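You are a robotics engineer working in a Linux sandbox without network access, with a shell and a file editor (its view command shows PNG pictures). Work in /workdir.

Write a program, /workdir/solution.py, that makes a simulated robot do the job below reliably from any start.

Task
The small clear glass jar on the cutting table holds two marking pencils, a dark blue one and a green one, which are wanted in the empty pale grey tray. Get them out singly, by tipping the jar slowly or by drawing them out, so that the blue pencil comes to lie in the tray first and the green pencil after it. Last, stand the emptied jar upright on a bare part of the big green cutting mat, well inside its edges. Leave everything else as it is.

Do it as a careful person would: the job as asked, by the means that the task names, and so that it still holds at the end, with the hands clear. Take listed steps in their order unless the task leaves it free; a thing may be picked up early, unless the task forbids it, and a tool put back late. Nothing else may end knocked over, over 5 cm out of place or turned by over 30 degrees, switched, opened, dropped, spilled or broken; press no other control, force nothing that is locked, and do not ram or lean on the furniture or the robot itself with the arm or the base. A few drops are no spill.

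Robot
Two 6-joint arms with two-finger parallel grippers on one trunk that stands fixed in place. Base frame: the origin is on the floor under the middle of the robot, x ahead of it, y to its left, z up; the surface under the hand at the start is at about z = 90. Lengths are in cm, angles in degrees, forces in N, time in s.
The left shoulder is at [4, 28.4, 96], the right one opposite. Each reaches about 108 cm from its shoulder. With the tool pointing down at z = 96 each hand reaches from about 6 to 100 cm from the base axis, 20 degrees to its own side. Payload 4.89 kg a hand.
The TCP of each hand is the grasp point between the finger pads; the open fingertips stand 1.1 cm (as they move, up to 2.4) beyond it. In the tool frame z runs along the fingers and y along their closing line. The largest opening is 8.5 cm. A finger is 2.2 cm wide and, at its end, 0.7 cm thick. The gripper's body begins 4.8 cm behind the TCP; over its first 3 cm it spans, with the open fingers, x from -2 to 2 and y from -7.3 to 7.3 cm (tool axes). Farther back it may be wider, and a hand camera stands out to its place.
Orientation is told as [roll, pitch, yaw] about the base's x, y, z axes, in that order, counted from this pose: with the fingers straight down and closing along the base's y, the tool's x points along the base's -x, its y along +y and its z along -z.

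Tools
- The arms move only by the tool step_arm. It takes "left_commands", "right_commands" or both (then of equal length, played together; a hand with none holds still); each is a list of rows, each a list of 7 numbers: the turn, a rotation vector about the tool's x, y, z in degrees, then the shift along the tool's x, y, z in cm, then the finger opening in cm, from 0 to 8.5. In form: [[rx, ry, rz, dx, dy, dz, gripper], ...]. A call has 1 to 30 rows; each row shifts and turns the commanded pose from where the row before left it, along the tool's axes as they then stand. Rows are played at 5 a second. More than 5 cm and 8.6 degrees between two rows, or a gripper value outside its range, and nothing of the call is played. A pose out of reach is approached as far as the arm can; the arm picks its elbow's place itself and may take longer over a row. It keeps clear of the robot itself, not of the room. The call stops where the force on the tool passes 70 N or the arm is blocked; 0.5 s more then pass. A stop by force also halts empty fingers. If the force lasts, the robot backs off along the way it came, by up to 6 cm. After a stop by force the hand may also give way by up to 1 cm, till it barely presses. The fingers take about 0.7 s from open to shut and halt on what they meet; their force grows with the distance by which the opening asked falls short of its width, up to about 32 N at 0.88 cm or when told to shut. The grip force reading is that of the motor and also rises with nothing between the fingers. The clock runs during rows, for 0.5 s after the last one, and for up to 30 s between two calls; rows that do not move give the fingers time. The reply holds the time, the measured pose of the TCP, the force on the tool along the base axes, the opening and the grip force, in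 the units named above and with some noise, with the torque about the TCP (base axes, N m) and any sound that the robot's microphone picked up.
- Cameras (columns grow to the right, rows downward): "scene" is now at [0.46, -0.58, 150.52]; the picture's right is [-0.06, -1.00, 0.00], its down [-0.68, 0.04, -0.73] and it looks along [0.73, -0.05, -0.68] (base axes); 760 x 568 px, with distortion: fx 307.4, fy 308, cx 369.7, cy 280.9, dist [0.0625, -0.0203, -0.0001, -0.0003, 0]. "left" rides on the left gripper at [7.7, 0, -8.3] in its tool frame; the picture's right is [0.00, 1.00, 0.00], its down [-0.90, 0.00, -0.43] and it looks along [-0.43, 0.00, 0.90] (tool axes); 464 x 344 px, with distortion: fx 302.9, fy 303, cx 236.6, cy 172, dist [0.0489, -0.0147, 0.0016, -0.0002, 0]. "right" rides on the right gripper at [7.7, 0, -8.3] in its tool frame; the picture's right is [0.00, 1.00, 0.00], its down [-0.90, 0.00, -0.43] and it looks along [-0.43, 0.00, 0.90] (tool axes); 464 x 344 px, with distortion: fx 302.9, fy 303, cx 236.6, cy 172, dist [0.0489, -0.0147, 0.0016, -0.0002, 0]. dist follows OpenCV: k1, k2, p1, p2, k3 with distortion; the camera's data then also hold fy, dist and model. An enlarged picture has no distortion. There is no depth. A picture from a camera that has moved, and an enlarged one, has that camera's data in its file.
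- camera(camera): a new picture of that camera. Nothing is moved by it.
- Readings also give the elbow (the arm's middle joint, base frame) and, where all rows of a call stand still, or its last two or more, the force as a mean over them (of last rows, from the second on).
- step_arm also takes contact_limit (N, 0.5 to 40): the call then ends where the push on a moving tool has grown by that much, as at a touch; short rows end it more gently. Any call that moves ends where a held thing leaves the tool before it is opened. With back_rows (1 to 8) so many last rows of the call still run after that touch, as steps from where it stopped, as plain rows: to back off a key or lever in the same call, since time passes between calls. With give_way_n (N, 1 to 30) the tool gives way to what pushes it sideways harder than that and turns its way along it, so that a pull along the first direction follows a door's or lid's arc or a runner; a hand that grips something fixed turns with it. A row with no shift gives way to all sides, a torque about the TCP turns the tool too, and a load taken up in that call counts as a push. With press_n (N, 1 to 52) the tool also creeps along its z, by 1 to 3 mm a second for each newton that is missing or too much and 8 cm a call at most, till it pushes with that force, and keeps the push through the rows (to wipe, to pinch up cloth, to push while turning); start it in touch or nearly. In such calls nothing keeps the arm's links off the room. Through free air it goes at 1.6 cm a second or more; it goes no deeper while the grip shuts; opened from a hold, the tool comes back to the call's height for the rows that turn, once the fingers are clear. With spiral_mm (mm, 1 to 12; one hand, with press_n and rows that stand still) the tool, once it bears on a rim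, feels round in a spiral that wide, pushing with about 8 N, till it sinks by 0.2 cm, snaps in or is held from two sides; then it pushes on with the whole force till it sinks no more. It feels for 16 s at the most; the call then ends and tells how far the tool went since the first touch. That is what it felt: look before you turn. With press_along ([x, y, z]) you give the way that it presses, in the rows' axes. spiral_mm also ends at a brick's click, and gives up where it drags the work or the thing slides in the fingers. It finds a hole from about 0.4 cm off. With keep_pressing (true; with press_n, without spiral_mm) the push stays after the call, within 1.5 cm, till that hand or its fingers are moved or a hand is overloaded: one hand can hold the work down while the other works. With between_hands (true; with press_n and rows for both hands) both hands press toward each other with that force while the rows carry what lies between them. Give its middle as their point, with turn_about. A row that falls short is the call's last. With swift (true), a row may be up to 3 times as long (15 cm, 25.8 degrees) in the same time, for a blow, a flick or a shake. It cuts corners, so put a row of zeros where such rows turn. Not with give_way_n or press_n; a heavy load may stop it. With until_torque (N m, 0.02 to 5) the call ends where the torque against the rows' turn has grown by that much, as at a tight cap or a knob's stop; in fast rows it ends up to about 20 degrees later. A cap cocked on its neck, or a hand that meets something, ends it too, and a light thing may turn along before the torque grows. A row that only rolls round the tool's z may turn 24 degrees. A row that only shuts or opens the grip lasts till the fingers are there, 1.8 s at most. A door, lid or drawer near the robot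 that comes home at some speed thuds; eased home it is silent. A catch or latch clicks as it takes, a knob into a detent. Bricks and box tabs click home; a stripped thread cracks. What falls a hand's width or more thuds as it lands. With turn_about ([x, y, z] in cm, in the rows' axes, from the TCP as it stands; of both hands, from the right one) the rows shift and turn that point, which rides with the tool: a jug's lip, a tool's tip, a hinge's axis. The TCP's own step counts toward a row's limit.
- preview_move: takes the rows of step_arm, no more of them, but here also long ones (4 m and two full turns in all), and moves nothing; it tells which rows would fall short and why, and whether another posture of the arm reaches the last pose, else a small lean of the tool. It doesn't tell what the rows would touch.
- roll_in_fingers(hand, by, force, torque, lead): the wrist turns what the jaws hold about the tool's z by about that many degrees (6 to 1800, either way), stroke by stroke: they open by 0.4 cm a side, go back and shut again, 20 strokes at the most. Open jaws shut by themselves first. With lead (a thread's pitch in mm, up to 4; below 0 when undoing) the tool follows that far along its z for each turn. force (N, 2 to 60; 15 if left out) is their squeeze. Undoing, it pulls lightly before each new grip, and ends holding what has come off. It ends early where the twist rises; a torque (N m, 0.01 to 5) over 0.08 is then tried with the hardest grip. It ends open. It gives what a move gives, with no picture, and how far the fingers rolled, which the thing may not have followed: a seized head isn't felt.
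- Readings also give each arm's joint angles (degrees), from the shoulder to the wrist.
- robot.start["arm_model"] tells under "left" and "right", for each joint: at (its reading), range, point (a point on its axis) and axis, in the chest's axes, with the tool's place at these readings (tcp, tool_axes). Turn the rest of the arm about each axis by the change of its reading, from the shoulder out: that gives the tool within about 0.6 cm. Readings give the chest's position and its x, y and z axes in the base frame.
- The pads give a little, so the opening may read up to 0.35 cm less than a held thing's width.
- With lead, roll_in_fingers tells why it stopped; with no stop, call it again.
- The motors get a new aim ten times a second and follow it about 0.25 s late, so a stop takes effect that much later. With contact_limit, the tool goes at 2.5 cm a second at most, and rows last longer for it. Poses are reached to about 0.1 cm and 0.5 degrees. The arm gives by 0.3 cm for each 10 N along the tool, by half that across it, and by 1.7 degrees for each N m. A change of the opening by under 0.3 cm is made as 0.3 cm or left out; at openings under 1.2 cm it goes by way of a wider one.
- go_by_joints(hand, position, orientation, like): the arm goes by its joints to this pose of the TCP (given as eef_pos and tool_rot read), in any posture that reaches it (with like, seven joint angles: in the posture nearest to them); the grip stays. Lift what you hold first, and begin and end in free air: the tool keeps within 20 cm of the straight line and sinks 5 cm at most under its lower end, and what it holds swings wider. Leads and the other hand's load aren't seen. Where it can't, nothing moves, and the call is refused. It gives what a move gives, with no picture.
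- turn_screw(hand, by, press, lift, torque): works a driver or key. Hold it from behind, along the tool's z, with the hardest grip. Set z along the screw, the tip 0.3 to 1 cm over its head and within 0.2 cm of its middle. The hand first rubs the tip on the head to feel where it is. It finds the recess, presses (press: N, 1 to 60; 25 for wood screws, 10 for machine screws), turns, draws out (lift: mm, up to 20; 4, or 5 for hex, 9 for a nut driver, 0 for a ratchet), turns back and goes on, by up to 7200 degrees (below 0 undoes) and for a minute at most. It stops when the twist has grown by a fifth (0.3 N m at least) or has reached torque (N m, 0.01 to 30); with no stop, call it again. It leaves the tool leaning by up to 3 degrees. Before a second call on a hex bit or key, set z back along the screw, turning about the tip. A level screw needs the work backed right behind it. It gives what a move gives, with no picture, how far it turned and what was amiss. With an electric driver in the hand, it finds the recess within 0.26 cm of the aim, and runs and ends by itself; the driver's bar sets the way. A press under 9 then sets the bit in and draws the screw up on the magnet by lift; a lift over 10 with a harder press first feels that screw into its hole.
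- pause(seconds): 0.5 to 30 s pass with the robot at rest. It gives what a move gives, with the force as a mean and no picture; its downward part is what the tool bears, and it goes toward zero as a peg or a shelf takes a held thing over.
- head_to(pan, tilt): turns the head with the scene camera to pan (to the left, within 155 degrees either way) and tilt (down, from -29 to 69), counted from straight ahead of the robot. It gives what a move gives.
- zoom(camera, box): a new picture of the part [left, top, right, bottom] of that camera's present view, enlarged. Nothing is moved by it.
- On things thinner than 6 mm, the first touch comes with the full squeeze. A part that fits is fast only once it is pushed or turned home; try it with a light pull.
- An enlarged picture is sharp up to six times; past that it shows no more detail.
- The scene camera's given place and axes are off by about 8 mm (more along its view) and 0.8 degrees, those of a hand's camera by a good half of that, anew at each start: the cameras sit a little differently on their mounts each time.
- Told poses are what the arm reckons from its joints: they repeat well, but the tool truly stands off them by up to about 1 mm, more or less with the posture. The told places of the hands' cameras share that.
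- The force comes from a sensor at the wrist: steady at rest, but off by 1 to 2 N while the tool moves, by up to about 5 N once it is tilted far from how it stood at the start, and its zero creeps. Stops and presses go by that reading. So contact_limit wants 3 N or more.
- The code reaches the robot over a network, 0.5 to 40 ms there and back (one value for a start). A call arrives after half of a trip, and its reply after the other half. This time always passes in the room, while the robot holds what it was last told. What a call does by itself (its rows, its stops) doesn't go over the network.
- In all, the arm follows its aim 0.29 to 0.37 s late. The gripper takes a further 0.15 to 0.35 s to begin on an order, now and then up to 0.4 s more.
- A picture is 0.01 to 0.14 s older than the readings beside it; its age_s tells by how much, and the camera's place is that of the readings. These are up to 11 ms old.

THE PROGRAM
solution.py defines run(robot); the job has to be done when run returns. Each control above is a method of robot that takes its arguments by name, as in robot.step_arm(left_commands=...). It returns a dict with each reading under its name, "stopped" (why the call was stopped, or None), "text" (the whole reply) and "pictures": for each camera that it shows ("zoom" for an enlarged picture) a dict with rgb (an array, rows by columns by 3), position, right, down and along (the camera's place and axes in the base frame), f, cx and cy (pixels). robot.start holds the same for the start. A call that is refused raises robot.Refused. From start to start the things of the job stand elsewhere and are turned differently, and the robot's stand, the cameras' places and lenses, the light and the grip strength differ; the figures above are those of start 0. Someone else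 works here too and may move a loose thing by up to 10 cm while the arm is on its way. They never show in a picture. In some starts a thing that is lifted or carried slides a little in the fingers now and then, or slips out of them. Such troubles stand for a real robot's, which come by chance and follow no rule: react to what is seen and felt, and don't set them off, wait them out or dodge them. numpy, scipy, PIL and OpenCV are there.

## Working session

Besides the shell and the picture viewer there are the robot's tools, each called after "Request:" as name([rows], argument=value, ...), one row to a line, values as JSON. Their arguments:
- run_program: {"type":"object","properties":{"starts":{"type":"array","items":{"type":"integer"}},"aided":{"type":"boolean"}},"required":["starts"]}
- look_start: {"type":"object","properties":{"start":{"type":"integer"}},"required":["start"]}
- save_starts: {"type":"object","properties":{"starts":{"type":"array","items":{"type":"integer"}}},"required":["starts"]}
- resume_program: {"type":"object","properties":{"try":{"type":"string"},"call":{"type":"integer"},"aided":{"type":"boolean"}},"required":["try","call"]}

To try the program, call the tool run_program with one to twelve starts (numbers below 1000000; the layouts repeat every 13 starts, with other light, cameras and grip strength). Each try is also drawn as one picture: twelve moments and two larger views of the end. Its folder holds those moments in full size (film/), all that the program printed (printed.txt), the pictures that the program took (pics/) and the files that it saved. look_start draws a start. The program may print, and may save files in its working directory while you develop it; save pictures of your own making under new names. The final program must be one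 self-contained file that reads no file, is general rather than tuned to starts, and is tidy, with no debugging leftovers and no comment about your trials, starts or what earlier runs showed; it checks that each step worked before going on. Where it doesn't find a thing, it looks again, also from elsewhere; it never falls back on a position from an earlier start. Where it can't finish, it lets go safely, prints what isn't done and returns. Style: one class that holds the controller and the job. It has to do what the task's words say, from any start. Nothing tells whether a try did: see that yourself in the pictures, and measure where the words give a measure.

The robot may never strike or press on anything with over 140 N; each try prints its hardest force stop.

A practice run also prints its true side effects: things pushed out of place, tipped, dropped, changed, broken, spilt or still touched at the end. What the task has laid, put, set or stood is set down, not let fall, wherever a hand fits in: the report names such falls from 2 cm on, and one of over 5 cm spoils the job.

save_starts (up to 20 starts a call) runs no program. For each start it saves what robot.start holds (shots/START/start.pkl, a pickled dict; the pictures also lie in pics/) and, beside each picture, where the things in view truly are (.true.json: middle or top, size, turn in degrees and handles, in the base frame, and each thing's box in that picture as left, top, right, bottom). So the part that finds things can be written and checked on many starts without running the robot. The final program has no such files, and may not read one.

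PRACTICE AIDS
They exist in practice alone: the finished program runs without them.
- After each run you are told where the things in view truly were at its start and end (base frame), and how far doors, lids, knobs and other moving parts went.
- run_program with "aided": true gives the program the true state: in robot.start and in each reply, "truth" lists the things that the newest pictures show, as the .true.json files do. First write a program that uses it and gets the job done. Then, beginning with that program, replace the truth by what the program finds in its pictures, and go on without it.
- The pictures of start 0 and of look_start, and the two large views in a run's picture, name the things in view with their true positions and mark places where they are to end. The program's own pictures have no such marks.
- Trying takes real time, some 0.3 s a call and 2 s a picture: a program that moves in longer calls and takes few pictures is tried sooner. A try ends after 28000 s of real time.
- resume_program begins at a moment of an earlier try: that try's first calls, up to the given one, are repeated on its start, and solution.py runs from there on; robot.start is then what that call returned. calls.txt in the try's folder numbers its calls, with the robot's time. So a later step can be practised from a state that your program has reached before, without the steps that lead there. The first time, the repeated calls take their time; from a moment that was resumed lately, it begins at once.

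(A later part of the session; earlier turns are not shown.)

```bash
            raise RuntimeError(f"the {hand} hand can't get out of the way")

    def jaws(self, hand, opening):
        if opening != self.opening[hand]:
            self.opening[hand] = opening
            self.state = self.robot.step_arm(**{hand + "_commands": [[0, 0, 0, 0, 0, 0, opening]] * 2})

    def grip(self, hand, width):
        """Shuts the jaws. True if they hold something of this width; otherwise they open again."""
        opening = self.opening[hand]
        self.jaws(hand, 0.0)
        if abs(self.width(hand) - width) > 0.5:
            self.jaws(hand, opening)
            return False
        self.taken_at[hand] = self.pose(hand)
        return True

    def holds(self, hand):
        return hand in self.taken_at and self.width(hand) > 0.5

    def lower(self, hand, goal):
        """Goes straight on to a pose, ending at a touch. Returns how far short of it the hand ended."""
        place = self.pose(hand)[0]
        near = goal[0] + unit(place - goal[0]) * min(2.0, np.linalg.norm(place - goal[0]))
        if self.move(hand, (near, goal[1]), step=1.0, contact_limit=TOUCH):
            self.move(hand, goal, step=0.3, contact_limit=TOUCH)
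        return np.linalg.norm(self.pose(hand)[0] - goal[0])

    def release(self, hand):
        self.jaws(hand, OPEN if self.width(hand) > AJAR else AJAR - 0.3)
        self.taken_at.pop(hand, None)
        self.rise(hand)

    def let_go(self, hand):
        """Sets what a hand still holds back where it was taken, and opens the hand."""
        if self.holds(hand):
            place, tool = self.taken_at[hand]
            above = at_height(place, SAFE_HEIGHT + 6), tool
            if apart(self.pose(hand)[0], place) > 1 and not self.travel(hand, above, step=3):
                place, tool = at_height(self.pose(hand)[0], TABLE), self.pose(hand)[1]
            self.lower(hand, (place, tool))
        self.release(hand)

    @staticmethod
    def hand_boxes(opening):
        """Low and high corners of boxes round one half (y > 0) of the hand, from the fingertip back."""
        pad = opening / 2
        tip = np.sqrt(5.75 ** 2 - (pad - 0.55) ** 2) - 3.35
        return np.array([[(-1.1, pad, tip - 1.3), (1.1, pad + 0.75, tip)],
                         [(-1.1, pad, tip - 3.8), (1.1, pad + 1.3, tip - 1.3)],
                         [(-1.4, pad, tip - 5.8), (1.4, pad + 3.3, tip - 3.8)],
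                         [(-1.4, pad, tip - 7.3), (1.4, min(pad + 4.2, 7.4), tip - 5.8)],
                         [(-2.0, 0, -7.8), (2.0, min(pad + 5.5, 7.4), -4.8)],
                         [(-4.0, 0, -24.0), (4.0, 7.0, -7.8)],
                         [(0, 0, -11.5), (10.0, 2.3, -6.0)]])

    def clearance(self, pose, opening, balls):
        """The least gap between balls (rows of centre and radius) and the hand with the room between its jaws."""
        local = (balls[:, :3] - pose[0]) @ pose[1]
        boxes = self.hand_boxes(opening)
        boxes[:, 0, 1] = -boxes[:, 1, 1]
        gaps = np.maximum(boxes[:, None, 0] - local, local - boxes[:, None, 1]).max(axis=-1)
        return (gaps - balls[:, 3]).min()

E
cat > src/4_see.py <<'E'
    # ---------------------------------------------------------------- pictures

    def as_view(self, camera, picture):
        """A picture without distortion, with its camera's corrected place and the part that shows the room."""
        rgb, f = picture["rgb"], picture["f"]
        clear = np.ones(rgb.shape[:2], np.uint8)
        if "dist" in picture:
            lens = np.array([[f, 0, picture["cx"]], [0, picture["fy"], picture["cy"]], [0, 0, 1]])
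            ideal = np.array([[f, 0, picture["cx"]], [0, f, picture["cy"]], [0, 0, 1]])
            maps = cv2.initUndistortRectifyMap(lens, np.array(picture["dist"]), None, ideal,
                                               rgb.shape[1::-1], cv2.CV_32FC1)
            rgb = cv2.remap(rgb, *maps, cv2.INTER_LINEAR, borderMode=cv2.BORDER_REPLICATE)
            clear = cv2.remap(clear, *maps, cv2.INTER_NEAREST)
        axes = np.array([picture["right"], picture["down"], picture["along"]])
        red, green, blue = np.log(cv2.GaussianBlur(rgb.astype(np.float32), (0, 0), 0.8) + 8).transpose(2, 0, 1)
        view = Record(rgb=rgb, red=red, green=green, blue=blue, clear=clear, f=f, axes=axes,
                      centre=np.array([picture["cx"], picture["cy"]]),
                      place=picture["position"] + self.mount_error.get(camera, np.zeros(3)) @ axes)
        if camera in SIDES:
            place, tool = self.pose(camera)
            for box in self.hand_boxes(self.width(camera))[:5]:
                for mirror in ([1, 1, 1], [1, -1, 1]):
                    self.paint(view, clear, (lattice(*box.T).reshape(-1, 3) * mirror) @ tool.T + place, 0)
        return view

    def look(self, hand):
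        return self.as_view(hand, self.robot.camera(camera=hand)["pictures"][hand])

    def look_from_head(self, place, reach):
        """An enlarged picture from the head of all within reach of a place."""
        picture = self.robot.start["pictures"]["scene"]
        sight = place - picture["position"]
        self.state = self.robot.head_to(pan=float(heading(sight)),
                                        tilt=min(69.0, float(heading([apart(sight, 0), -sight[2]]))))
        middle = np.array(picture["rgb"].shape[1::-1]) / 2
        half = middle * min(1, picture["f"] * reach / np.linalg.norm(sight) / middle[1])
        box = np.r_[middle - half, middle + half].astype(int).tolist()
        return self.as_view("scene", self.robot.zoom(camera="scene", box=box)["pictures"]["zoom"])

    def look_around(self, hand, place, distance=33.0):
        """Slanting views of a place from up to three sides; the first ones also calibrate the hand's camera."""
        self.rise(hand)
        self.jaws(hand, OPEN)
        views, used = [], []
        for _ in range(3):
            now = heading(-self.pose(hand)[1][:, 0])
            for yaw in sorted(range(0, 360, 15), key=lambda yaw: abs(wrapped(yaw - now))):
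                tool = facing(yaw, 10)
                goal = at_height(place, TABLE + 4) - tool @ (distance * CAMERA_VIEW + CAMERA_ON_TOOL), tool
                if all(abs(wrapped(yaw - other, 180)) > 40 for other in used) and self.travel(hand, goal):
                    views.append(self.look(hand))
                    used.append(yaw)
                    break
        if hand not in self.mount_error and len(views) > 1:
            shift, match = self.fit_mount(hand, views)
            if match > 0.35:
                self.mount_error[hand] = shift
                for view in views:
                    view.place = view.place + shift @ view.axes
        return views

    @staticmethod
    def project(view, points):
        local = (points - view.place) @ view.axes.T
        return view.centre + view.f * local[..., :2] / np.maximum(local[..., 2:], 0.1)

    @staticmethod
    def scale(view, point):
        """Pixels per cm at a point."""
        return view.f / max((point - view.place) @ view.axes[2], 5.0)

    def paint(self, view, image, points, value):
        """Fills the part of an image that the hull of these points covers."""
        cv2.fillConvexPoly(image, cv2.convexHull(self.project(view, points).astype(np.int32)), value)

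    def read(self, view, image, points):
        """An image's values where these points show in it; NaN where they are out of sight."""
        pixels = np.moveaxis(self.project(view, points), -1, 0)[::-1]
        return ndimage.map_coordinates(np.where(view.clear > 0, image, np.nan), pixels, order=1, cval=np.nan)

    @staticmethod
    def mean_seen(values, least=0.5):
        """The mean along the last axis of what is in sight; it sinks where less than a share least is."""
        return np.nansum(values, axis=-1) / np.maximum((~np.isnan(values)).sum(axis=-1), least * values.shape[-1])

    def fit_mount(self, hand, views):
        """A hand camera's shift on its mount, from the dark outline of the open pads: shift and match."""
        view, (place, tool) = views[-1], self.pose(hand)
        light = np.mean([np.maximum(v.red, v.green) for v in views], axis=0)
        edges = np.array([[(-1.2, 0, -1.5), (-1.2, 0, 0.4)], [(-0.7, 0, 0.95), (0.5, 0, 0.95)],
                          [(1.0, 0.15, 0.95), (1.0, 0.55, 0.95)], [(1.0, 0.7, 0.65), (1.0, 0.7, 0.15)]])
        edges += [0, self.width(hand) / 2, 0]
        edges = np.concatenate([edges, edges[:, ::-1] * [1, -1, 1]])
        points = np.linspace(edges[:, 0], edges[:, 1], 10, axis=1) @ tool.T + place

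        def contrast(shifts, gap):
            pixels = self.project(view, points - (shifts @ view.axes)[:, None, None])
            outward = gap * unit(pixels[..., -1:, :] - pixels[..., :1, :])[..., ::-1] * [1, -1]
            outside, inside = (ndimage.map_coordinates(light, np.moveaxis(p, -1, 0)[::-1], order=1, mode="nearest")
                               for p in (pixels + outward, pixels - outward))
            return np.tanh(outside - inside).mean(axis=(1, 2))

        rough, match = best_fit(lambda s: contrast(s, 4), np.zeros(3), [1.5, 1.5, 2.4], [0.12, 0.12, 0.3], 2)
        return best_fit(lambda s: contrast(s, 1.2), rough, [0.2, 0.2, 0.4], [0.04, 0.04, 0.08], 3)[0], match

    # ---------------------------------------------------------------- the tray in pictures

    @staticmethod
    def greyness(view):
        return (ramp(view.blue - view.red, -0.75, -0.45) * ramp(view.blue - view.red, 0.45, 0.25)
                * ramp(np.abs(view.green - view.red), 0.3, 0.2) * ramp(view.green, 3.4, 3.8))

    @staticmethod
    def tray_outline(rows, inset, viewpoint=None):
        """Points round the rim for rows (x, y, yaw); from a viewpoint, walls that face it count from their foot."""
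        long, short = np.linspace(-15.5, 15.5, 14), np.linspace(-6.5, 6.5, 9)
        half = TRAY_HALF - inset
        local = np.array([(u, side * half[1], 0, side) for side in (-1, 1) for u in long]
                         + [(side * half[0], v, side, 0) for side in (-1, 1) for v in short])
        axes = np.stack([level(rows[:, 2]), level(rows[:, 2] + 90)], axis=1)
        points = (rows * [1, 1, 0] + [0, 0, TABLE + TRAY_HEIGHT])[:, None] + local[:, :2] @ axes
        if viewpoint is not None:
            points[..., 2] -= TRAY_HEIGHT * (((viewpoint - points) * (local[:, 2:] @ axes)).sum(axis=-1) > 0)
        return points

    def fit_tray(self, views, near, span):
        """The tray within span of a place: a grey box whose pale rim stands out. None if it isn't there."""
        greys = [self.greyness(view) for view in views]

        def grey_box(rows):
            total = 0
            for view, grey in zip(views, greys):
                inside = np.concatenate([self.tray_outline(rows, 1.2), self.tray_outline(rows, 4.5)[:, ::2]], axis=1)
                total += self.mean_seen(self.read(view, grey, inside) - 0.5)
                total -= self.mean_seen(self.read(view, grey, self.tray_outline(rows, -1.2, view.place)) - 0.5)
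            return total / len(views)

        def rim(rows):
            total = 0
            for view, grey in zip(views, greys):
                top, outside = self.tray_outline(rows, 0.17), self.tray_outline(rows, -0.3)
                step = self.read(view, view.blue, top) - self.read(view, view.blue, outside)
                total += np.nansum(np.tanh(step / 0.5) * self.read(view, grey, top), axis=-1) / top.shape[1]
            return total / len(views)

        rough, fill = best_fit(grey_box, [near[0], near[1], 0], [span, span, 90], [1.5, 1.5, 7.5], 2)
        frame = np.array([level(rough[2]), level(rough[2] + 90), UP])
        change, match = best_fit(lambda rows: rim(rough + rows @ frame), np.zeros(3), [6, 2.4, 6], [0.3, 0.3, 1.5], 3)
        x, y, yaw = rough + change @ frame
        if fill < 0.5 or match < 0.22:
            return None
        return Record(centre=np.array([x, y, TABLE + TRAY_WALL]), yaw=yaw, fill=fill, match=match)

    # ---------------------------------------------------------------- the jar in pictures

    def glassiness(self, view, near):
        """Thin lines that are darker and greyer than their surroundings, as glass is where it is seen edge-on."""
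        size = int(1.1 * self.scale(view, near)) * 2 + 1
        around = np.log(cv2.medianBlur(view.rgb, size).astype(np.float32) + 8).transpose(2, 0, 1)
        darker = np.maximum(around[0], around[1]) - np.maximum(view.red, view.green)
        greyer = np.ptp(around, axis=0) - np.ptp([view.red, view.green, view.blue], axis=0)
        return ramp(darker + 0.7 * np.minimum(greyer, 2 * darker + 0.1), 0.03, 0.3)

    @staticmethod
    def jar_outline(bases, axes, inset, viewpoint):
        """Points on the silhouettes of jars with these bases and axes, that far inside them."""
        offset = viewpoint - bases
        height = (offset * axes).sum(axis=1, keepdims=True)
        aside = offset - height * axes + 1e-6
        limit = np.arccos(np.minimum(JAR_RADIUS / np.linalg.norm(aside, axis=1, keepdims=True), 1))
        ring = np.broadcast_to(np.linspace(-np.pi, np.pi, 30, endpoint=False), (len(bases), 30))
        walls = np.broadcast_to(np.tile(np.linspace(1.2, JAR_SHOULDER - 0.8, 5), 2), (len(bases), 10))
        at_top = (np.abs(ring) > limit) == (height > JAR_HEIGHT / 2)
        angles = np.c_[ring, np.repeat(limit, 5, axis=1), np.repeat(-limit, 5, axis=1)][..., None]
        heights = np.c_[np.where(at_top, JAR_SHOULDER, 0.6), walls][..., None]
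        outward = np.cos(angles) * unit(aside)[:, None] + np.sin(angles) * np.cross(axes, unit(aside))[:, None]
        points = bases[:, None] + heights * axes[:, None] + JAR_RADIUS * outward
        sight = unit(points - viewpoint)
        return points - inset * unit(outward - (outward * sight).sum(axis=-1, keepdims=True) * sight)

    def jar_match(self, views, glass, bases, axes):
        total = 0
        for view, lines in zip(views, glass):
            outside, edge, band = (self.read(view, lines, self.jar_outline(bases, axes, inset, view.place))
                                   for inset in (-0.3, 0.1, 0.25))
            total += self.mean_seen((edge + band) / 2 - outside)
        return total / len(views)

    def fit_jar(self, views, near, span):
        """The upright jar within span of a place; None if it isn't there."""
        glass = [self.glassiness(view, at_height(near, TABLE + 4)) for view in views]

        def upright(rows):
            bases = np.c_[rows, np.full(len(rows), TABLE)]
            return self.jar_match(views, glass, bases, np.broadcast_to(UP, bases.shape))

        place, match = best_fit(upright, near[:2], [span, span], [0.25, 0.25], 3)
        return Record(base=at_height(place, TABLE), axis=UP, match=match) if match > 0.16 else None

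    # ---------------------------------------------------------------- the pencils in pictures

    def pencil_paint(self, view, colour, near):
        """How much each pixel looks like part of a narrow thing in a pencil's colour."""
        warmth = view.red - view.green
        if colour == "blue":
            tint = view.blue - np.maximum(view.red, view.green)
            allowed = ramp(view.blue - view.green + 0.3 * (4.4 - view.green), -0.25, -0.05) * ramp(warmth, 0.6, 0.45)
        else:
            tint = 2 * view.green - view.red - view.blue
            allowed = ramp(view.blue - view.green, -0.35, -0.5) * ramp(warmth, -0.6, -0.45)
        narrow = cv2.morphologyEx(tint, cv2.MORPH_TOPHAT, np.ones((int(2.4 * self.scale(view, near)),) * 2))
        return ramp(narrow, 0.08, 0.35) * allowed

    def pencil_match(self, views, paints, middles, axes):
        """How well painted shafts with these middles and axes fit the views."""
        shafts = middles[:, None] + np.linspace(-0.475, 0.475, 16)[:, None] * PENCIL_SHAFT * axes[:, None]
        total = 0
        for view, paint in zip(views, paints):
            side = unit(np.cross(axes, middles - view.place))[:, None]
            left, right, off_left, off_right = (self.read(view, paint, shafts + gap * side)
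                                                for gap in (-0.3, 0.3, -0.85, 0.85))
            total += self.mean_seen((left + right) / 2 - 0.3 * np.nan_to_num(off_left + off_right), 0.4)
        return total / len(views)

    def fit_pencil(self, views, colour, near, span):
        """The pencil of this colour within span of a place, standing, leaning or lying; None if it isn't there."""
        paints = [self.pencil_paint(view, colour, at_height(near, TABLE + 6)) for view in views]
        across = np.arange(-span, span, 0.4)
        cells = lattice(near[0] + across, near[1] + across, TABLE + np.arange(0.6, 14, 0.4)).reshape(-1, 3)
        votes = np.sort([np.nan_to_num(self.read(v, paint, cells)) for v, paint in zip(views, paints)], axis=0)
        votes = votes[:-1].mean(axis=0)
        ends = cells[self.random.choice(len(cells), (2, 6000), p=(votes ** 4 + 1e-12) / (votes ** 4 + 1e-12).sum())]
        middles, axes = ends.mean(axis=0), unit(ends[1] - ends[0] + 1e-6)
        best = self.pencil_match(views, paints, middles, axes).argmax()
        side = unit(np.cross(axes[best], views[0].place - middles[best]))
        frame = np.array([axes[best], side, np.cross(axes[best], side)])

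        def shaft(rows):
            return middles[best] + rows[:, :3] @ frame, unit(axes[best] + rows[:, 3:] @ frame[1:])

        row, match = best_fit(lambda rows: self.pencil_match(views, paints, *shaft(rows)), np.zeros(5),
                              [2.4, 0.3, 0.3, 0.06, 0.06], [0.6, 0.3, 0.3, 0.06, 0.06])
        middle, axis = (part[0] for part in shaft(row[None]))
        axis = axis * np.copysign(1, axis[2])
        steep = axis[2] > 0.6
        if steep:       # then its foot is on the jar's floor
            foot = TABLE + JAR_FLOOR + PENCIL_RADIUS * apart(axis, 0)
            middle = middle + axis * (PENCIL_SHAFT / 2 + (foot - middle[2]) / axis[2])
        middle[2] = max(middle[2], TABLE + PENCIL_RADIUS)
        return Record(colour=colour, middle=middle, axis=axis, steep=steep, match=match) if match > 0.42 else None

    def pencil_offset(self, hand, pencil):
        """How far along the closing line a near hand sees a pencil off its supposed place; NaN if unseen."""
        view, shifts = self.look(hand), np.arange(-1.2, 1.21, 0.04)
        middles = pencil.middle + shifts[:, None] * self.pose(hand)[1][:, 1]
        matches = self.pencil_match([view], [self.pencil_paint(view, pencil.colour, pencil.middle)],
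                                    middles, np.broadcast_to(pencil.axis, middles.shape))
        return shifts[matches > 0.8 * matches.max()].mean() if matches.max() > 0.3 else np.nan

    # ---------------------------------------------------------------- maps of the table

    def greenness(self, view):
        """For each cell of the table, how deep a green it shows, without the mat's printed lines."""
        return ndimage.median_filter(np.nan_to_num(self.read(view, view.green - view.red, GRID)), 5)

    def mat_cells(self, view):
        """The cells within the outline of the largest green area."""
        green = cv2.morphologyEx((self.greenness(view) > 0.35).astype(np.uint8), cv2.MORPH_CLOSE, disc(3 / CELL))
        outlines = cv2.findContours(green, cv2.RETR_EXTERNAL, cv2.CHAIN_APPROX_SIMPLE)[0]
        mat = np.zeros_like(green)
        if outlines:
            cv2.fillConvexPoly(mat, cv2.convexHull(max(outlines, key=cv2.contourArea)), 1)
        return mat > 0

    def align(self, view, views):
        """Shifts the head's view so that it shows the mat where the more exact hand views do."""
        cells = GRID[::2, ::2][ndimage.binary_dilation(self.mat_cells(view)[::2, ::2], iterations=5)]
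        target = np.fmax.reduce([self.read(v, ramp(v.green - v.red, 0, 0.3), cells) for v in views])
        green = ramp(view.green - view.red, 0, 0.3)

        def agreement(shifts):
            seen = self.read(view, green, cells + (shifts @ np.eye(2, 3))[:, None])
            return self.mean_seen(0.5 - np.abs(seen - target), 0.01)

        view.place = view.place - best_fit(agreement, [0, 0], [4, 4], [1, 1], 3)[0] @ np.eye(2, 3)

    def room_on_mat(self, view):
        """For each cell, how far bare mat reaches round it; the edges count as nearer than they are.

        Clear plastic on the mat shows as a paler green, and so does the jar, which is left out."""
        mat, green = self.mat_cells(view), self.greenness(view)
        glass = np.zeros(view.clear.shape)
        self.paint(view, glass, self.jar_outline(self.jar.base[None], UP[None], -1.5, view.place)[0], 1)
        pale = np.where(self.read(view, glass, GRID) > 0.5, 0.15, 0.82 * np.median(green[green > 0.35]))
        return CELL * np.minimum(ndimage.distance_transform_edt(mat & (green > pale)),
                                 0.6 * ndimage.distance_transform_edt(mat))

    def heights(self, views):
        """For each cell, the least height at which some view shows bare wood or mat behind it."""
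        grounds = []
        for view in views:
            warm, yellow = view.red - view.green, view.green - view.blue
            grounds.append(1.0 * ((warm > 0.15) & (warm < 0.65) & (yellow > 0.4) | (warm < -0.3) & (yellow > 0.25)))
        heights, taken = np.zeros(GRID.shape[:2]), apart(GRID, self.jar.base) > JAR_RADIUS + 0.5
        for height in np.arange(0.5, 14, 0.5):
            heights[taken] = height
            points = GRID[taken] + height * UP
            taken[taken] = ~np.any([self.read(v, ground, points) > 0.9 for v, ground in zip(views, grounds)], axis=0)
        return ndimage.median_filter(heights, 3)

E
cat > src/6_job.py <<'E'
    # ---------------------------------------------------------------- finding things

    def find_tray(self):
        for place in PATCHES:
            self.tray = self.fit_tray([self.look_from_head(place, 42)], place, 32)
            if self.tray:
                return
        raise RuntimeError("the tray isn't to be seen")

    def find_jar(self, hand):
        """Looks for the jar where it was last, then wherever the head sees its like. Returns the close views."""
        def places():
            if self.jar:
                yield self.jar.base
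            for patch in PATCHES:
                self.park(hand)
                jar = self.fit_jar([self.look_from_head(patch, 28)], patch, 26)
                if jar:
                    yield jar.base

        for place in places():
            views = self.look_around(hand, place)
            jar = len(views) > 1 and self.fit_jar(views, place, 12)
            if jar:
                self.jar = jar
                return views
        raise RuntimeError("the jar isn't to be seen")

    def note_pencils(self, views, place):
        """Notes the pencils that these views show near a place, and the jar or tray that they are in."""
        found = {colour: self.fit_pencil(views, colour, place, 16) for colour in ("blue", "green")}
        for colour, pencil in found.items():
            if pencil:
                self.pencils[colour] = pencil
                if pencil.steep:
                    self.jar = self.fit_jar(views, pencil.middle, 4) or self.jar
                elif apart(pencil.middle, self.tray.centre) < 25:
                    self.tray = self.fit_tray(views, self.tray.centre, 12) or self.tray
        return found

    def find_pencil(self, hand, colour, last):
        """Looks for a pencil at its last place, in the jar and the tray, and then round about."""
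        around = [last + distance * level(yaw) for distance in (20, 40) for yaw in range(0, 360, 1200 // distance)]
        looked = []
        for place in [last, self.jar.base, self.tray.centre, *around]:
            if all(apart(place, other) > 6 for other in looked):
                looked.append(place)
                views = self.look_around(hand, place)
                pencil = len(views) > 1 and self.note_pencils(views, place)[colour]
                if pencil:
                    return pencil
        raise RuntimeError(f"the {colour} pencil isn't to be seen")

    def find_mat(self):
        """A view of the whole mat from the head."""
        for place in PATCHES:
            mat = self.mat_cells(self.look_from_head(place, 50))
            if mat.sum() * CELL ** 2 > 1000:
                return self.look_from_head(GRID[mat].mean(axis=0), 32)
        raise RuntimeError("the mat isn't to be seen")

    # ---------------------------------------------------------------- what is in the way, as balls

    @staticmethod
    def as_balls(points, radius):
        points = points.reshape(-1, 3)
        return np.c_[points, np.full(len(points), radius)]

    def pencil_balls(self, pencil):
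        return self.as_balls(pencil.middle + np.arange(-6.4, 7.5, 0.4)[:, None] * pencil.axis, PENCIL_RADIUS)

    def jar_balls(self):
        ring = level(np.arange(0, 360, 10))
        walls = [(JAR_RADIUS - 0.3) * ring + height * UP for height in (2, 4.5, JAR_SHOULDER, JAR_HEIGHT - 0.3)]
        return self.as_balls(self.jar.base + np.array(walls), 0.3)

    def tray_balls(self):
        corners = np.array([(1, 1), (-1, 1), (-1, -1), (1, -1), (1, 1)]) * (TRAY_HALF - TRAY_WALL)
        rim = np.linspace(corners[:-1], corners[1:], 40) @ level(self.tray.yaw + np.array([0, 90]))
        tops = [at_height(self.tray.centre, TABLE + height) for height in (2, 4, TRAY_HEIGHT - 0.2)]
        return self.as_balls(np.array([rim + top for top in tops]), 0.2)

    def other_pencil_balls(self, colour):
        return [self.pencil_balls(pencil) for pencil in self.pencils.values() if pencil.colour != colour]

    # ---------------------------------------------------------------- the pencils

    def lies_in_tray(self, pencil):
        ends = pencil.middle + np.outer([-0.5, 0.5], PENCIL_SHAFT * pencil.axis) - self.tray.centre
        within = np.abs(ends @ level(self.tray.yaw + np.array([0, 90])).T) < TRAY_HALF
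        return within.all() and ends[:, 2].max() < 3.2

    def pencil_grips(self, pencil):
        """Poses to hold a pencil in, the clearest first: one in the jar from the side, at its top, others from above."""
        if pencil.steep:
            tools = [swing(UP, pencil.axis) @ facing(yaw, 57) for yaw in range(0, 360, 6)]
            depth, spots = 1.4, (5.05, 5.5)
        else:
            yaw, slope = heading(pencil.axis), np.degrees(np.arcsin(pencil.axis[2]))
            tools = [facing(yaw, slope), facing(yaw + 180, -slope)]
            depth, spots = 1.7, (0, -2, 2, -4, 4)
        balls = np.concatenate([self.jar_balls(), self.tray_balls(), *self.other_pencil_balls(pencil.colour)])
        grips = [(pencil.middle + spot * pencil.axis - depth * tool[:, 2], tool)
                 for spot in spots for tool in tools if tool[2, 2] < -0.35]
        return sorted(grips, key=lambda grip: 0.05 * np.linalg.norm(grip[0] - pencil.middle)
                      - min(self.clearance(grip, AJAR, balls), 0.9))

    def take_pencil(self, hand, pencil):
        """Checks on the way in that the pencil is where it was seen, grips it and draws it clear."""
        for place, tool in self.pencil_grips(pencil):
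            before = place - 7 * tool[:, 2]
            beside = before + 5 * tool[:, 1] + 4 * UP
            above = at_height(beside, max(beside[2], SAFE_HEIGHT))
            drawn = place + (12 * pencil.axis if pencil.steep else 8 * UP)
            raised = at_height(drawn, SAFE_HEIGHT + 6)
            if self.travel(hand, (above, tool), [(p, tool) for p in (beside, before, place, drawn, raised)]):
                break
        else:
            return False
        self.jaws(hand, AJAR)
        offsets = [self.pencil_offset(hand, pencil) if self.move(hand, (p, tool), step=2.5) else np.nan
                   for p in (beside, before)]
        if not (abs(offsets[1]) < 0.8 and abs(offsets[0] - offsets[1]) < 0.4):
            return False
        shift = offsets[1] * tool[:, 1]
        pencil.middle, place = pencil.middle + shift, place + shift
        if not self.move(hand, (before + shift, tool), step=1.5) or self.lower(hand, (place, tool)) > 0.9:
            return False
        if self.state["stopped"]:
            self.move(hand, (self.pose(hand)[0] - 0.25 * tool[:, 2], tool), step=0.3)
        if not (abs(self.pencil_offset(hand, pencil)) < 0.7 and self.grip(hand, 2 * PENCIL_RADIUS)):
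            return False
        return self.move(hand, (drawn + shift, tool), (raised, tool), step=2) and self.holds(hand)

    def laying_poses(self, pencil, gripped):
        """Poses that hold a gripped pencil level just over the tray's floor, well off the walls and the other pencil."""
        middle, axis = (pencil.middle - gripped[0]) @ gripped[1], pencil.axis @ gripped[1]
        tilt = -28.0 if pencil.steep else 0.0
        fingertip = lattice(*self.hand_boxes(AJAR)[0].T).reshape(-1, 3)
        walls, others = self.tray_balls(), self.other_pencil_balls(pencil.colour)
        rated = []
        for yaw in (self.tray.yaw, self.tray.yaw + 180):
            tool = facing(yaw, tilt)
            height = self.tray.centre[2] + 0.35 - (fingertip @ tool[2]).min()
            for along, across in lattice(np.arange(-7.0, 3.0), [-1.0, 1.0]).reshape(-1, 2):
                centre = self.tray.centre + along * level(yaw) + across * level(yaw + 90)
                place = at_height(centre - tool @ middle, height)
                shaft = centre + np.linspace(-7, 7, 29)[:, None] * (tool @ axis)
                gap = min([self.clearance((place, tool), AJAR, walls) + 0.4, 0.7]
                          + [self.clearance((place, tool), AJAR, other) for other in others]
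                          + [apart(shaft[:, None], other[:, :3]).min() - 2 * PENCIL_RADIUS for other in others
                             if apart(other[:, :3], self.tray.centre).min() < TRAY_HALF[1]])
                rated.append((gap - 0.02 * abs(along + 5.5), (place, tool)))
        return [pose for _, pose in sorted(rated, key=lambda pair: -pair[0])]

    def lay_pencil(self, hand, pencil):
        """Brings the held pencil over the tray, makes sure of the tray's place, lowers it and lets go."""
        yaw = None
        for height in (SAFE_HEIGHT + 6, *[TABLE + 17] * ATTEMPTS):
            for place, tool in self.laying_poses(pencil, self.taken_at[hand]):
                if yaw is not None and abs(wrapped(heading(-tool[:, 0]) - yaw)) > 90:
                    continue
                lookout = at_height(self.tray.centre + 2 * tool[:, 0], height), tool
                if self.way_to(hand, lookout, [(at_height(place, height), tool), (place, tool)]):
                    break
            else:
                return
            if not self.move(hand, *self.way_to(hand, lookout), step=3) or not self.holds(hand):
                return
            before, yaw = self.tray, heading(-tool[:, 0])
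            self.tray = self.fit_tray([self.look(hand)], before.centre, 12) or before
            if (self.tray is not before and height < SAFE_HEIGHT and apart(self.tray.centre, before.centre) < 0.8
                    and abs(wrapped(self.tray.yaw - before.yaw, 180)) < 3):
                if self.move(hand, (at_height(place, TABLE + 12), tool), step=2) and self.lower(hand, (place, tool)) < 2:
                    self.release(hand)
                return

    def move_pencil(self, hand, colour):
        last = self.jar.base
        for _ in range(ATTEMPTS):
            pencil = self.find_pencil(hand, colour, last)
            if self.lies_in_tray(pencil):
                return
            if self.take_pencil(hand, pencil):
                self.lay_pencil(hand, pencil)
            last = pencil.middle if self.holds(hand) else self.pose(hand)[0]
            self.let_go(hand)
        raise RuntimeError(f"the {colour} pencil didn't get into the tray")

    # ---------------------------------------------------------------- the jar

    def plan_carry(self, spot, heights):
        """The lowest way for the jar to a spot, with one bend at most: the bend's place and the lift it needs."""
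        tops = cv2.dilate(heights, disc((JAR_RADIUS + 1.6) / CELL))
        aside = np.cross(UP, unit(spot - self.jar.base))

        def lift(bend):
            return tops[cell_of(np.r_[np.linspace(self.jar.base, bend, 40), np.linspace(bend, spot, 40)])].max() + 1

        bend = min(((self.jar.base + spot) / 2 + offset * aside for offset in (0, -2, 2, -4, 4, -7, 7)), key=lift)
        return bend, max(lift(bend), 3.0)

    def take_jar(self, hand, spot):
        """Comes down on the jar from above once it is seen right under the hand, and grips it."""
        def clearance(yaw):
            return min(self.clearance((self.jar.base + 6 * UP, facing(yaw)), OPEN, self.tray_balls()), 2)

        for yaw in sorted(range(-180, 180, 15), key=lambda yaw: abs(yaw) / 200 - clearance(yaw)):
            tool = facing(yaw)
            poses = [(at_height(p, TABLE + z), tool) for p, z in ((self.jar.base, 6), (spot, 18), (spot, 6))]
            if self.travel(hand, (at_height(self.jar.base, SAFE_HEIGHT), tool), poses):
                break
        else:
            return False
        for _ in range(3):
            if not self.move(hand, (self.jar.base + (JAR_HEIGHT + 4) * UP, tool), step=2.5):
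                return False
            jar = self.fit_jar([self.look(hand)], self.jar.base, 3)
            if not jar:
                return False
            moved, self.jar = apart(jar.base, self.jar.base), jar
            if moved < 0.4:
                break
        else:
            return False
        return (self.move(hand, (jar.base + (JAR_HEIGHT + 2.5) * UP, tool), step=1.5)
                and self.lower(hand, (jar.base + 6 * UP, tool)) < 0.6 and self.grip(hand, 2 * JAR_RADIUS - 0.2))

    def stand_jar(self, hand, spot, heights):
        """Carries the held jar low over the table and lowers it till the mat bears it."""
        place, tool = self.taken_at[hand]
        bend, lift = self.plan_carry(spot, heights)
        way = [(at_height(p, place[2] + lift + 0.3), tool) for p in (place, bend, spot)]
        if self.move(hand, *way, step=2.5) and self.holds(hand):
            if self.lower(hand, (at_height(spot, place[2] - 0.5), tool)) < 3:
                self.jar.base = at_height(spot, TABLE)
                self.release(hand)
        if not self.holds(hand):
            self.jar.base = at_height(self.pose(hand)[0], TABLE)

    def move_jar(self, hand):
        for _ in range(ATTEMPTS):
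            views = self.find_jar(hand)
            self.park(hand)
            overview = self.find_mat()
            views += self.look_around(hand, (self.jar.base + GRID[self.mat_cells(overview)].mean(axis=0)) / 2, 40)
            self.align(overview, views)
            room = self.room_on_mat(overview) * (apart(GRID, 0) < 93)
            if room[cell_of(self.jar.base)] > JAR_RADIUS + 1.5:
                return
            if room.max() < JAR_RADIUS + 1.5:
                raise RuntimeError("no bare part of the mat is in reach")
            spot, heights = GRID.reshape(-1, 3)[room.argmax()], self.heights(views)
            if self.take_jar(hand, spot):
                self.stand_jar(hand, spot, heights)
            self.let_go(hand)
        raise RuntimeError("the jar didn't get onto the mat")

    # ---------------------------------------------------------------- the job

    def run(self):
        left_to_do = ["blue pencil into the tray", "green pencil into the tray", "jar onto the mat"]
        try:
            for hand in SIDES:
                self.park(hand)
            self.find_tray()
            hand, other = ("left", "right") if self.tray.centre[1] > 0 else ("right", "left")
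            self.find_jar(hand)
            for colour in ("blue", "green"):
                self.move_pencil(hand, colour)
                left_to_do.pop(0)
            self.park(hand)
            self.move_jar(other)
            left_to_do.pop(0)
            self.park(other)
        except (RuntimeError, self.robot.Refused) as reason:
            print(f"Stopped: {reason}. Not done: {', '.join(left_to_do) or 'parking the hands'}.")
            for hand in SIDES:
                self.let_go(hand)


def run(robot):
    PencilJob(robot).run()
E
cat > dev/hook.py <<'E'


# ---- development hook (not part of the final program)
import pickle as _pk, functools as _ft, time as _tm, traceback as _tb
_f=open('dbg.txt','w'); _log=[]; _depth=[0]
def _fm(a):
    if isinstance(a,Record):
        return 'view' if hasattr(a,'rgb') else '{'+' '.join(f'{k}={_fm(v)}' for k,v in vars(a).items())+'}'
    if isinstance(a,np.ndarray):
        if a.shape==(3,3): return 'R(%.0f,%.0f)'%(heading(-a[:,0]),np.degrees(np.arcsin(np.clip(-a[2,0],-1,1))))
        return '['+' '.join('%.2f'%x for x in a.ravel())+']' if a.size<8 else 'arr'
    if isinstance(a,(list,tuple)): return '('+', '.join(_fm(x) for x in a[:4])+')'
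    if isinstance(a,dict): return '{'+', '.join(f'{k}:{_fm(v)}' for k,v in a.items())+'}'
    if isinstance(a,(float,np.floating)): return '%.2f'%a
    return str(a)
def _p(*a): print('  '*_depth[0]+' '.join(map(str,a)),file=_f,flush=True)
def _wrap(name,enter):
    g=getattr(PencilJob,name)
    def w(s,*a,**k):
        if enter: _p('>',name,_fm(a))
        _depth[0]+=enter
        try: r=g(s,*a,**k)
        finally: _depth[0]-=enter
        extra=''
        if name in('move','jaws'): extra='t=%.1f w=%.2f at %s %s'%(s.state['time'],s.width(a[0]),_fm(s.pose(a[0])[0]),s.state['stopped'] or '')
        _p('<' if enter else '',name,'' if enter else _fm(a),'=',_fm(r),extra)
        return r
    setattr(PencilJob,name,w)
for _n in 'move jaws fit_mount fit_tray fit_jar fit_pencil pencil_offset plan_carry lies_in_tray'.split(): _wrap(_n,0)
for _n in 'look_around take_pencil lay_pencil take_jar stand_jar find_jar find_pencil find_mat lower let_go'.split(): _wrap(_n,1)
class _Robot:
    def __init__(s,r): s.r=r; s.start=r.start; s.Refused=r.Refused; s.truth=None; s.last=None; s.state=r.start
    def __getattr__(s,n):
        def call(**k):
            r=getattr(s.r,n)(**k)
            if n=='preview_move' and 'fall short' in r['text']: _p('PREVIEW',r['text'][:200].replace('\n',' '))
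            if 'left_eef_pos' in r: s.state={k:v for k,v in r.items() if k not in('pictures','truth')}
            for l in r['text'].split('\n'):
                if 'sound' in l.lower() or 'heard' in l.lower(): _p('SOUND',l)
            if n in('camera','zoom'):
                _log.append(dict(name=str(len(_log)),cam=k['camera'],pic=r['pictures']['zoom' if n=='zoom' else k['camera']],truth=r.get('truth'),state=s.state)); _p('pic',len(_log)-1,k['camera'])
            for t in r.get('truth') or []:
                if t['name'] in('marking pencil','pencil jar','tea tray','craft mat'):
                    d=(t['name'],t.get('centre',t.get('top')),t['yaw'],t.get('tilt'))
                    if d not in (s.last or []): _p('      TRUTH',*d); s.last=(s.last or [])[-12:]+[d]
            return r
        return call
def run(robot):
    job=PencilJob(_Robot(robot))
    try: job.run()
    except Exception: _p(_tb.format_exc()); print(_tb.format_exc()[-400:])
    finally: _pk.dump(dict(log=_log,mount=job.mount_error),open('log.pkl','wb'))
    print('t',job.state['time'],'pics',len(_log))
E
cat > dev/mk.sh <<'E'
#!/bin/bash
cd /workdir; cat src/*.py > solution.py; [ "$1" = final ] || cat dev/hook.py >> solution.py; python3 -m py_compile solution.py && wc -l solution.py
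E
chmod +x dev/mk.sh; dev/mk.sh; grep -o "preview.*" runs/006_start5/calls.txt | head -3; head -c 1500 runs/006_start5/printed.txt; df -h /workdir | tail -1
```

```text
965 solution.py
preview_move
preview_move
preview_move
-90 [[33.0, 13.0, 114.0], [34.0, 13.0, 114.0], [41.0, 10.0, 119.0]] {'stopped': 'None', 'text': 'every row is in reach'} ['stopped', 'text', 'every row is in reach', 'pictures']
-60 [[23.0, 9.0, 111.0], [23.0, 10.0, 111.0], [27.0, 6.0, 119.0]] {'stopped': 'None', 'text': 'every row is in reach'} 
-45 [[18.0, 6.0, 111.0], [18.0, 6.0, 111.0], [22.0, 2.0, 119.0]] {'stopped': 'None', 'text': 'every row is in reach'} 
-30 [[14.0, 1.0, 111.0], [14.0, 1.0, 111.0], [17.0, -4.0, 119.0]] {'stopped': 'None', 'text': 'every row is in reach'} 
-15 [[11.0, -4.0, 113.0], [12.0, -4.0, 113.0], [14.0, -11.0, 119.0]] {'stopped': 'None', 'text': 'every row is in reach'} 
0 [[10.0, -9.0, 115.0], [11.0, -9.0, 115.0], [14.0, -18.0, 119.0]] {'stopped': 'None', 'text': 'left hand would fall short: row 4, 5, 6 (row 4: the arm would meet the other arm; short by 1.4 cm and 5.0 degrees; no clear posture reaches the last pose from here; it does with the tool turned by [-8.0, 0.0, -13.0] degrees about the base axes)'} 
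20 [[12.0, -18.0, 120.0], [12.0, -17.0, 120.0], [15.0, -27.0, 119.0]] {'stopped': 'None', 'text': 'left hand would fall short: row 6, 7, 8 (row 6: the arm would meet the other arm; short by 2.8 cm and 10.0 degrees; no clear posture reaches the last pose from here; it does with the tool turned by [-15.0, -6.0, -25.0] degrees about the base axes)'} ['stopped', 'text', 'left hand would fall short', 'pictures']
/dev/vda        252G  2.1G   80G   3% /
```

Request:
run_program(starts=[3], aided=true)

```text
start 3: the program ran to its end; ended at 290 s after 175 calls; force stops 0; side effects: none; picture: runs/007_start3/film.png
truly, at the start (base frame, cm): marking pencil middle [44.0, -6.1, 97.5], turned -38.0 degrees; tea tray middle [50.6, 27.7, 93.0], turned -132.0 degrees; marking pencil middle [40.8, -5.1, 97.5], turned 112.0 degrees; pencil jar middle [42.4, -5.6, 94.5], turned -138.0 degrees; craft mat top [89.9, -3.1, 90.3], turned -150.0 degrees; pincushion middle [56.2, -12.9, 91.6], turned -150.0 degrees; seam glue bottle middle [56.7, -27.6, 94.4], turned -150.0 degrees; sponge middle [45.1, -34.5, 91.6]; quilt block middle [63.0, 2.9, 90.4], its own corners [[64.2, 15.7, 90.2], [50.4, 3.1, 90.2], [61.6, -9.4, 90.5], [75.4, 3.2, 90.6]], 100% lying open; card template middle [62.7, -39.8, 90.1], turned -149.0 degrees
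truly, at the end (base frame, cm): marking pencil middle [48.0, 23.1, 90.9], turned 138.0 degrees; tea tray middle [50.6, 27.7, 93.0], turned -132.0 degrees; marking pencil middle [49.2, 27.5, 90.9], turned 138.0 degrees; pencil jar middle [77.2, -10.4, 94.8], turned -138.0 degrees; craft mat top [89.9, -3.1, 90.3], turned -150.0 degrees; sponge middle [45.1, -34.5, 91.6]
truly, parts that move: right pedestal top drawer slides from 0 (shut) to 359 (open) mm: 0 at the start, 0 to 0 on the way, 0 at the end
t 290.2 pics 43
```

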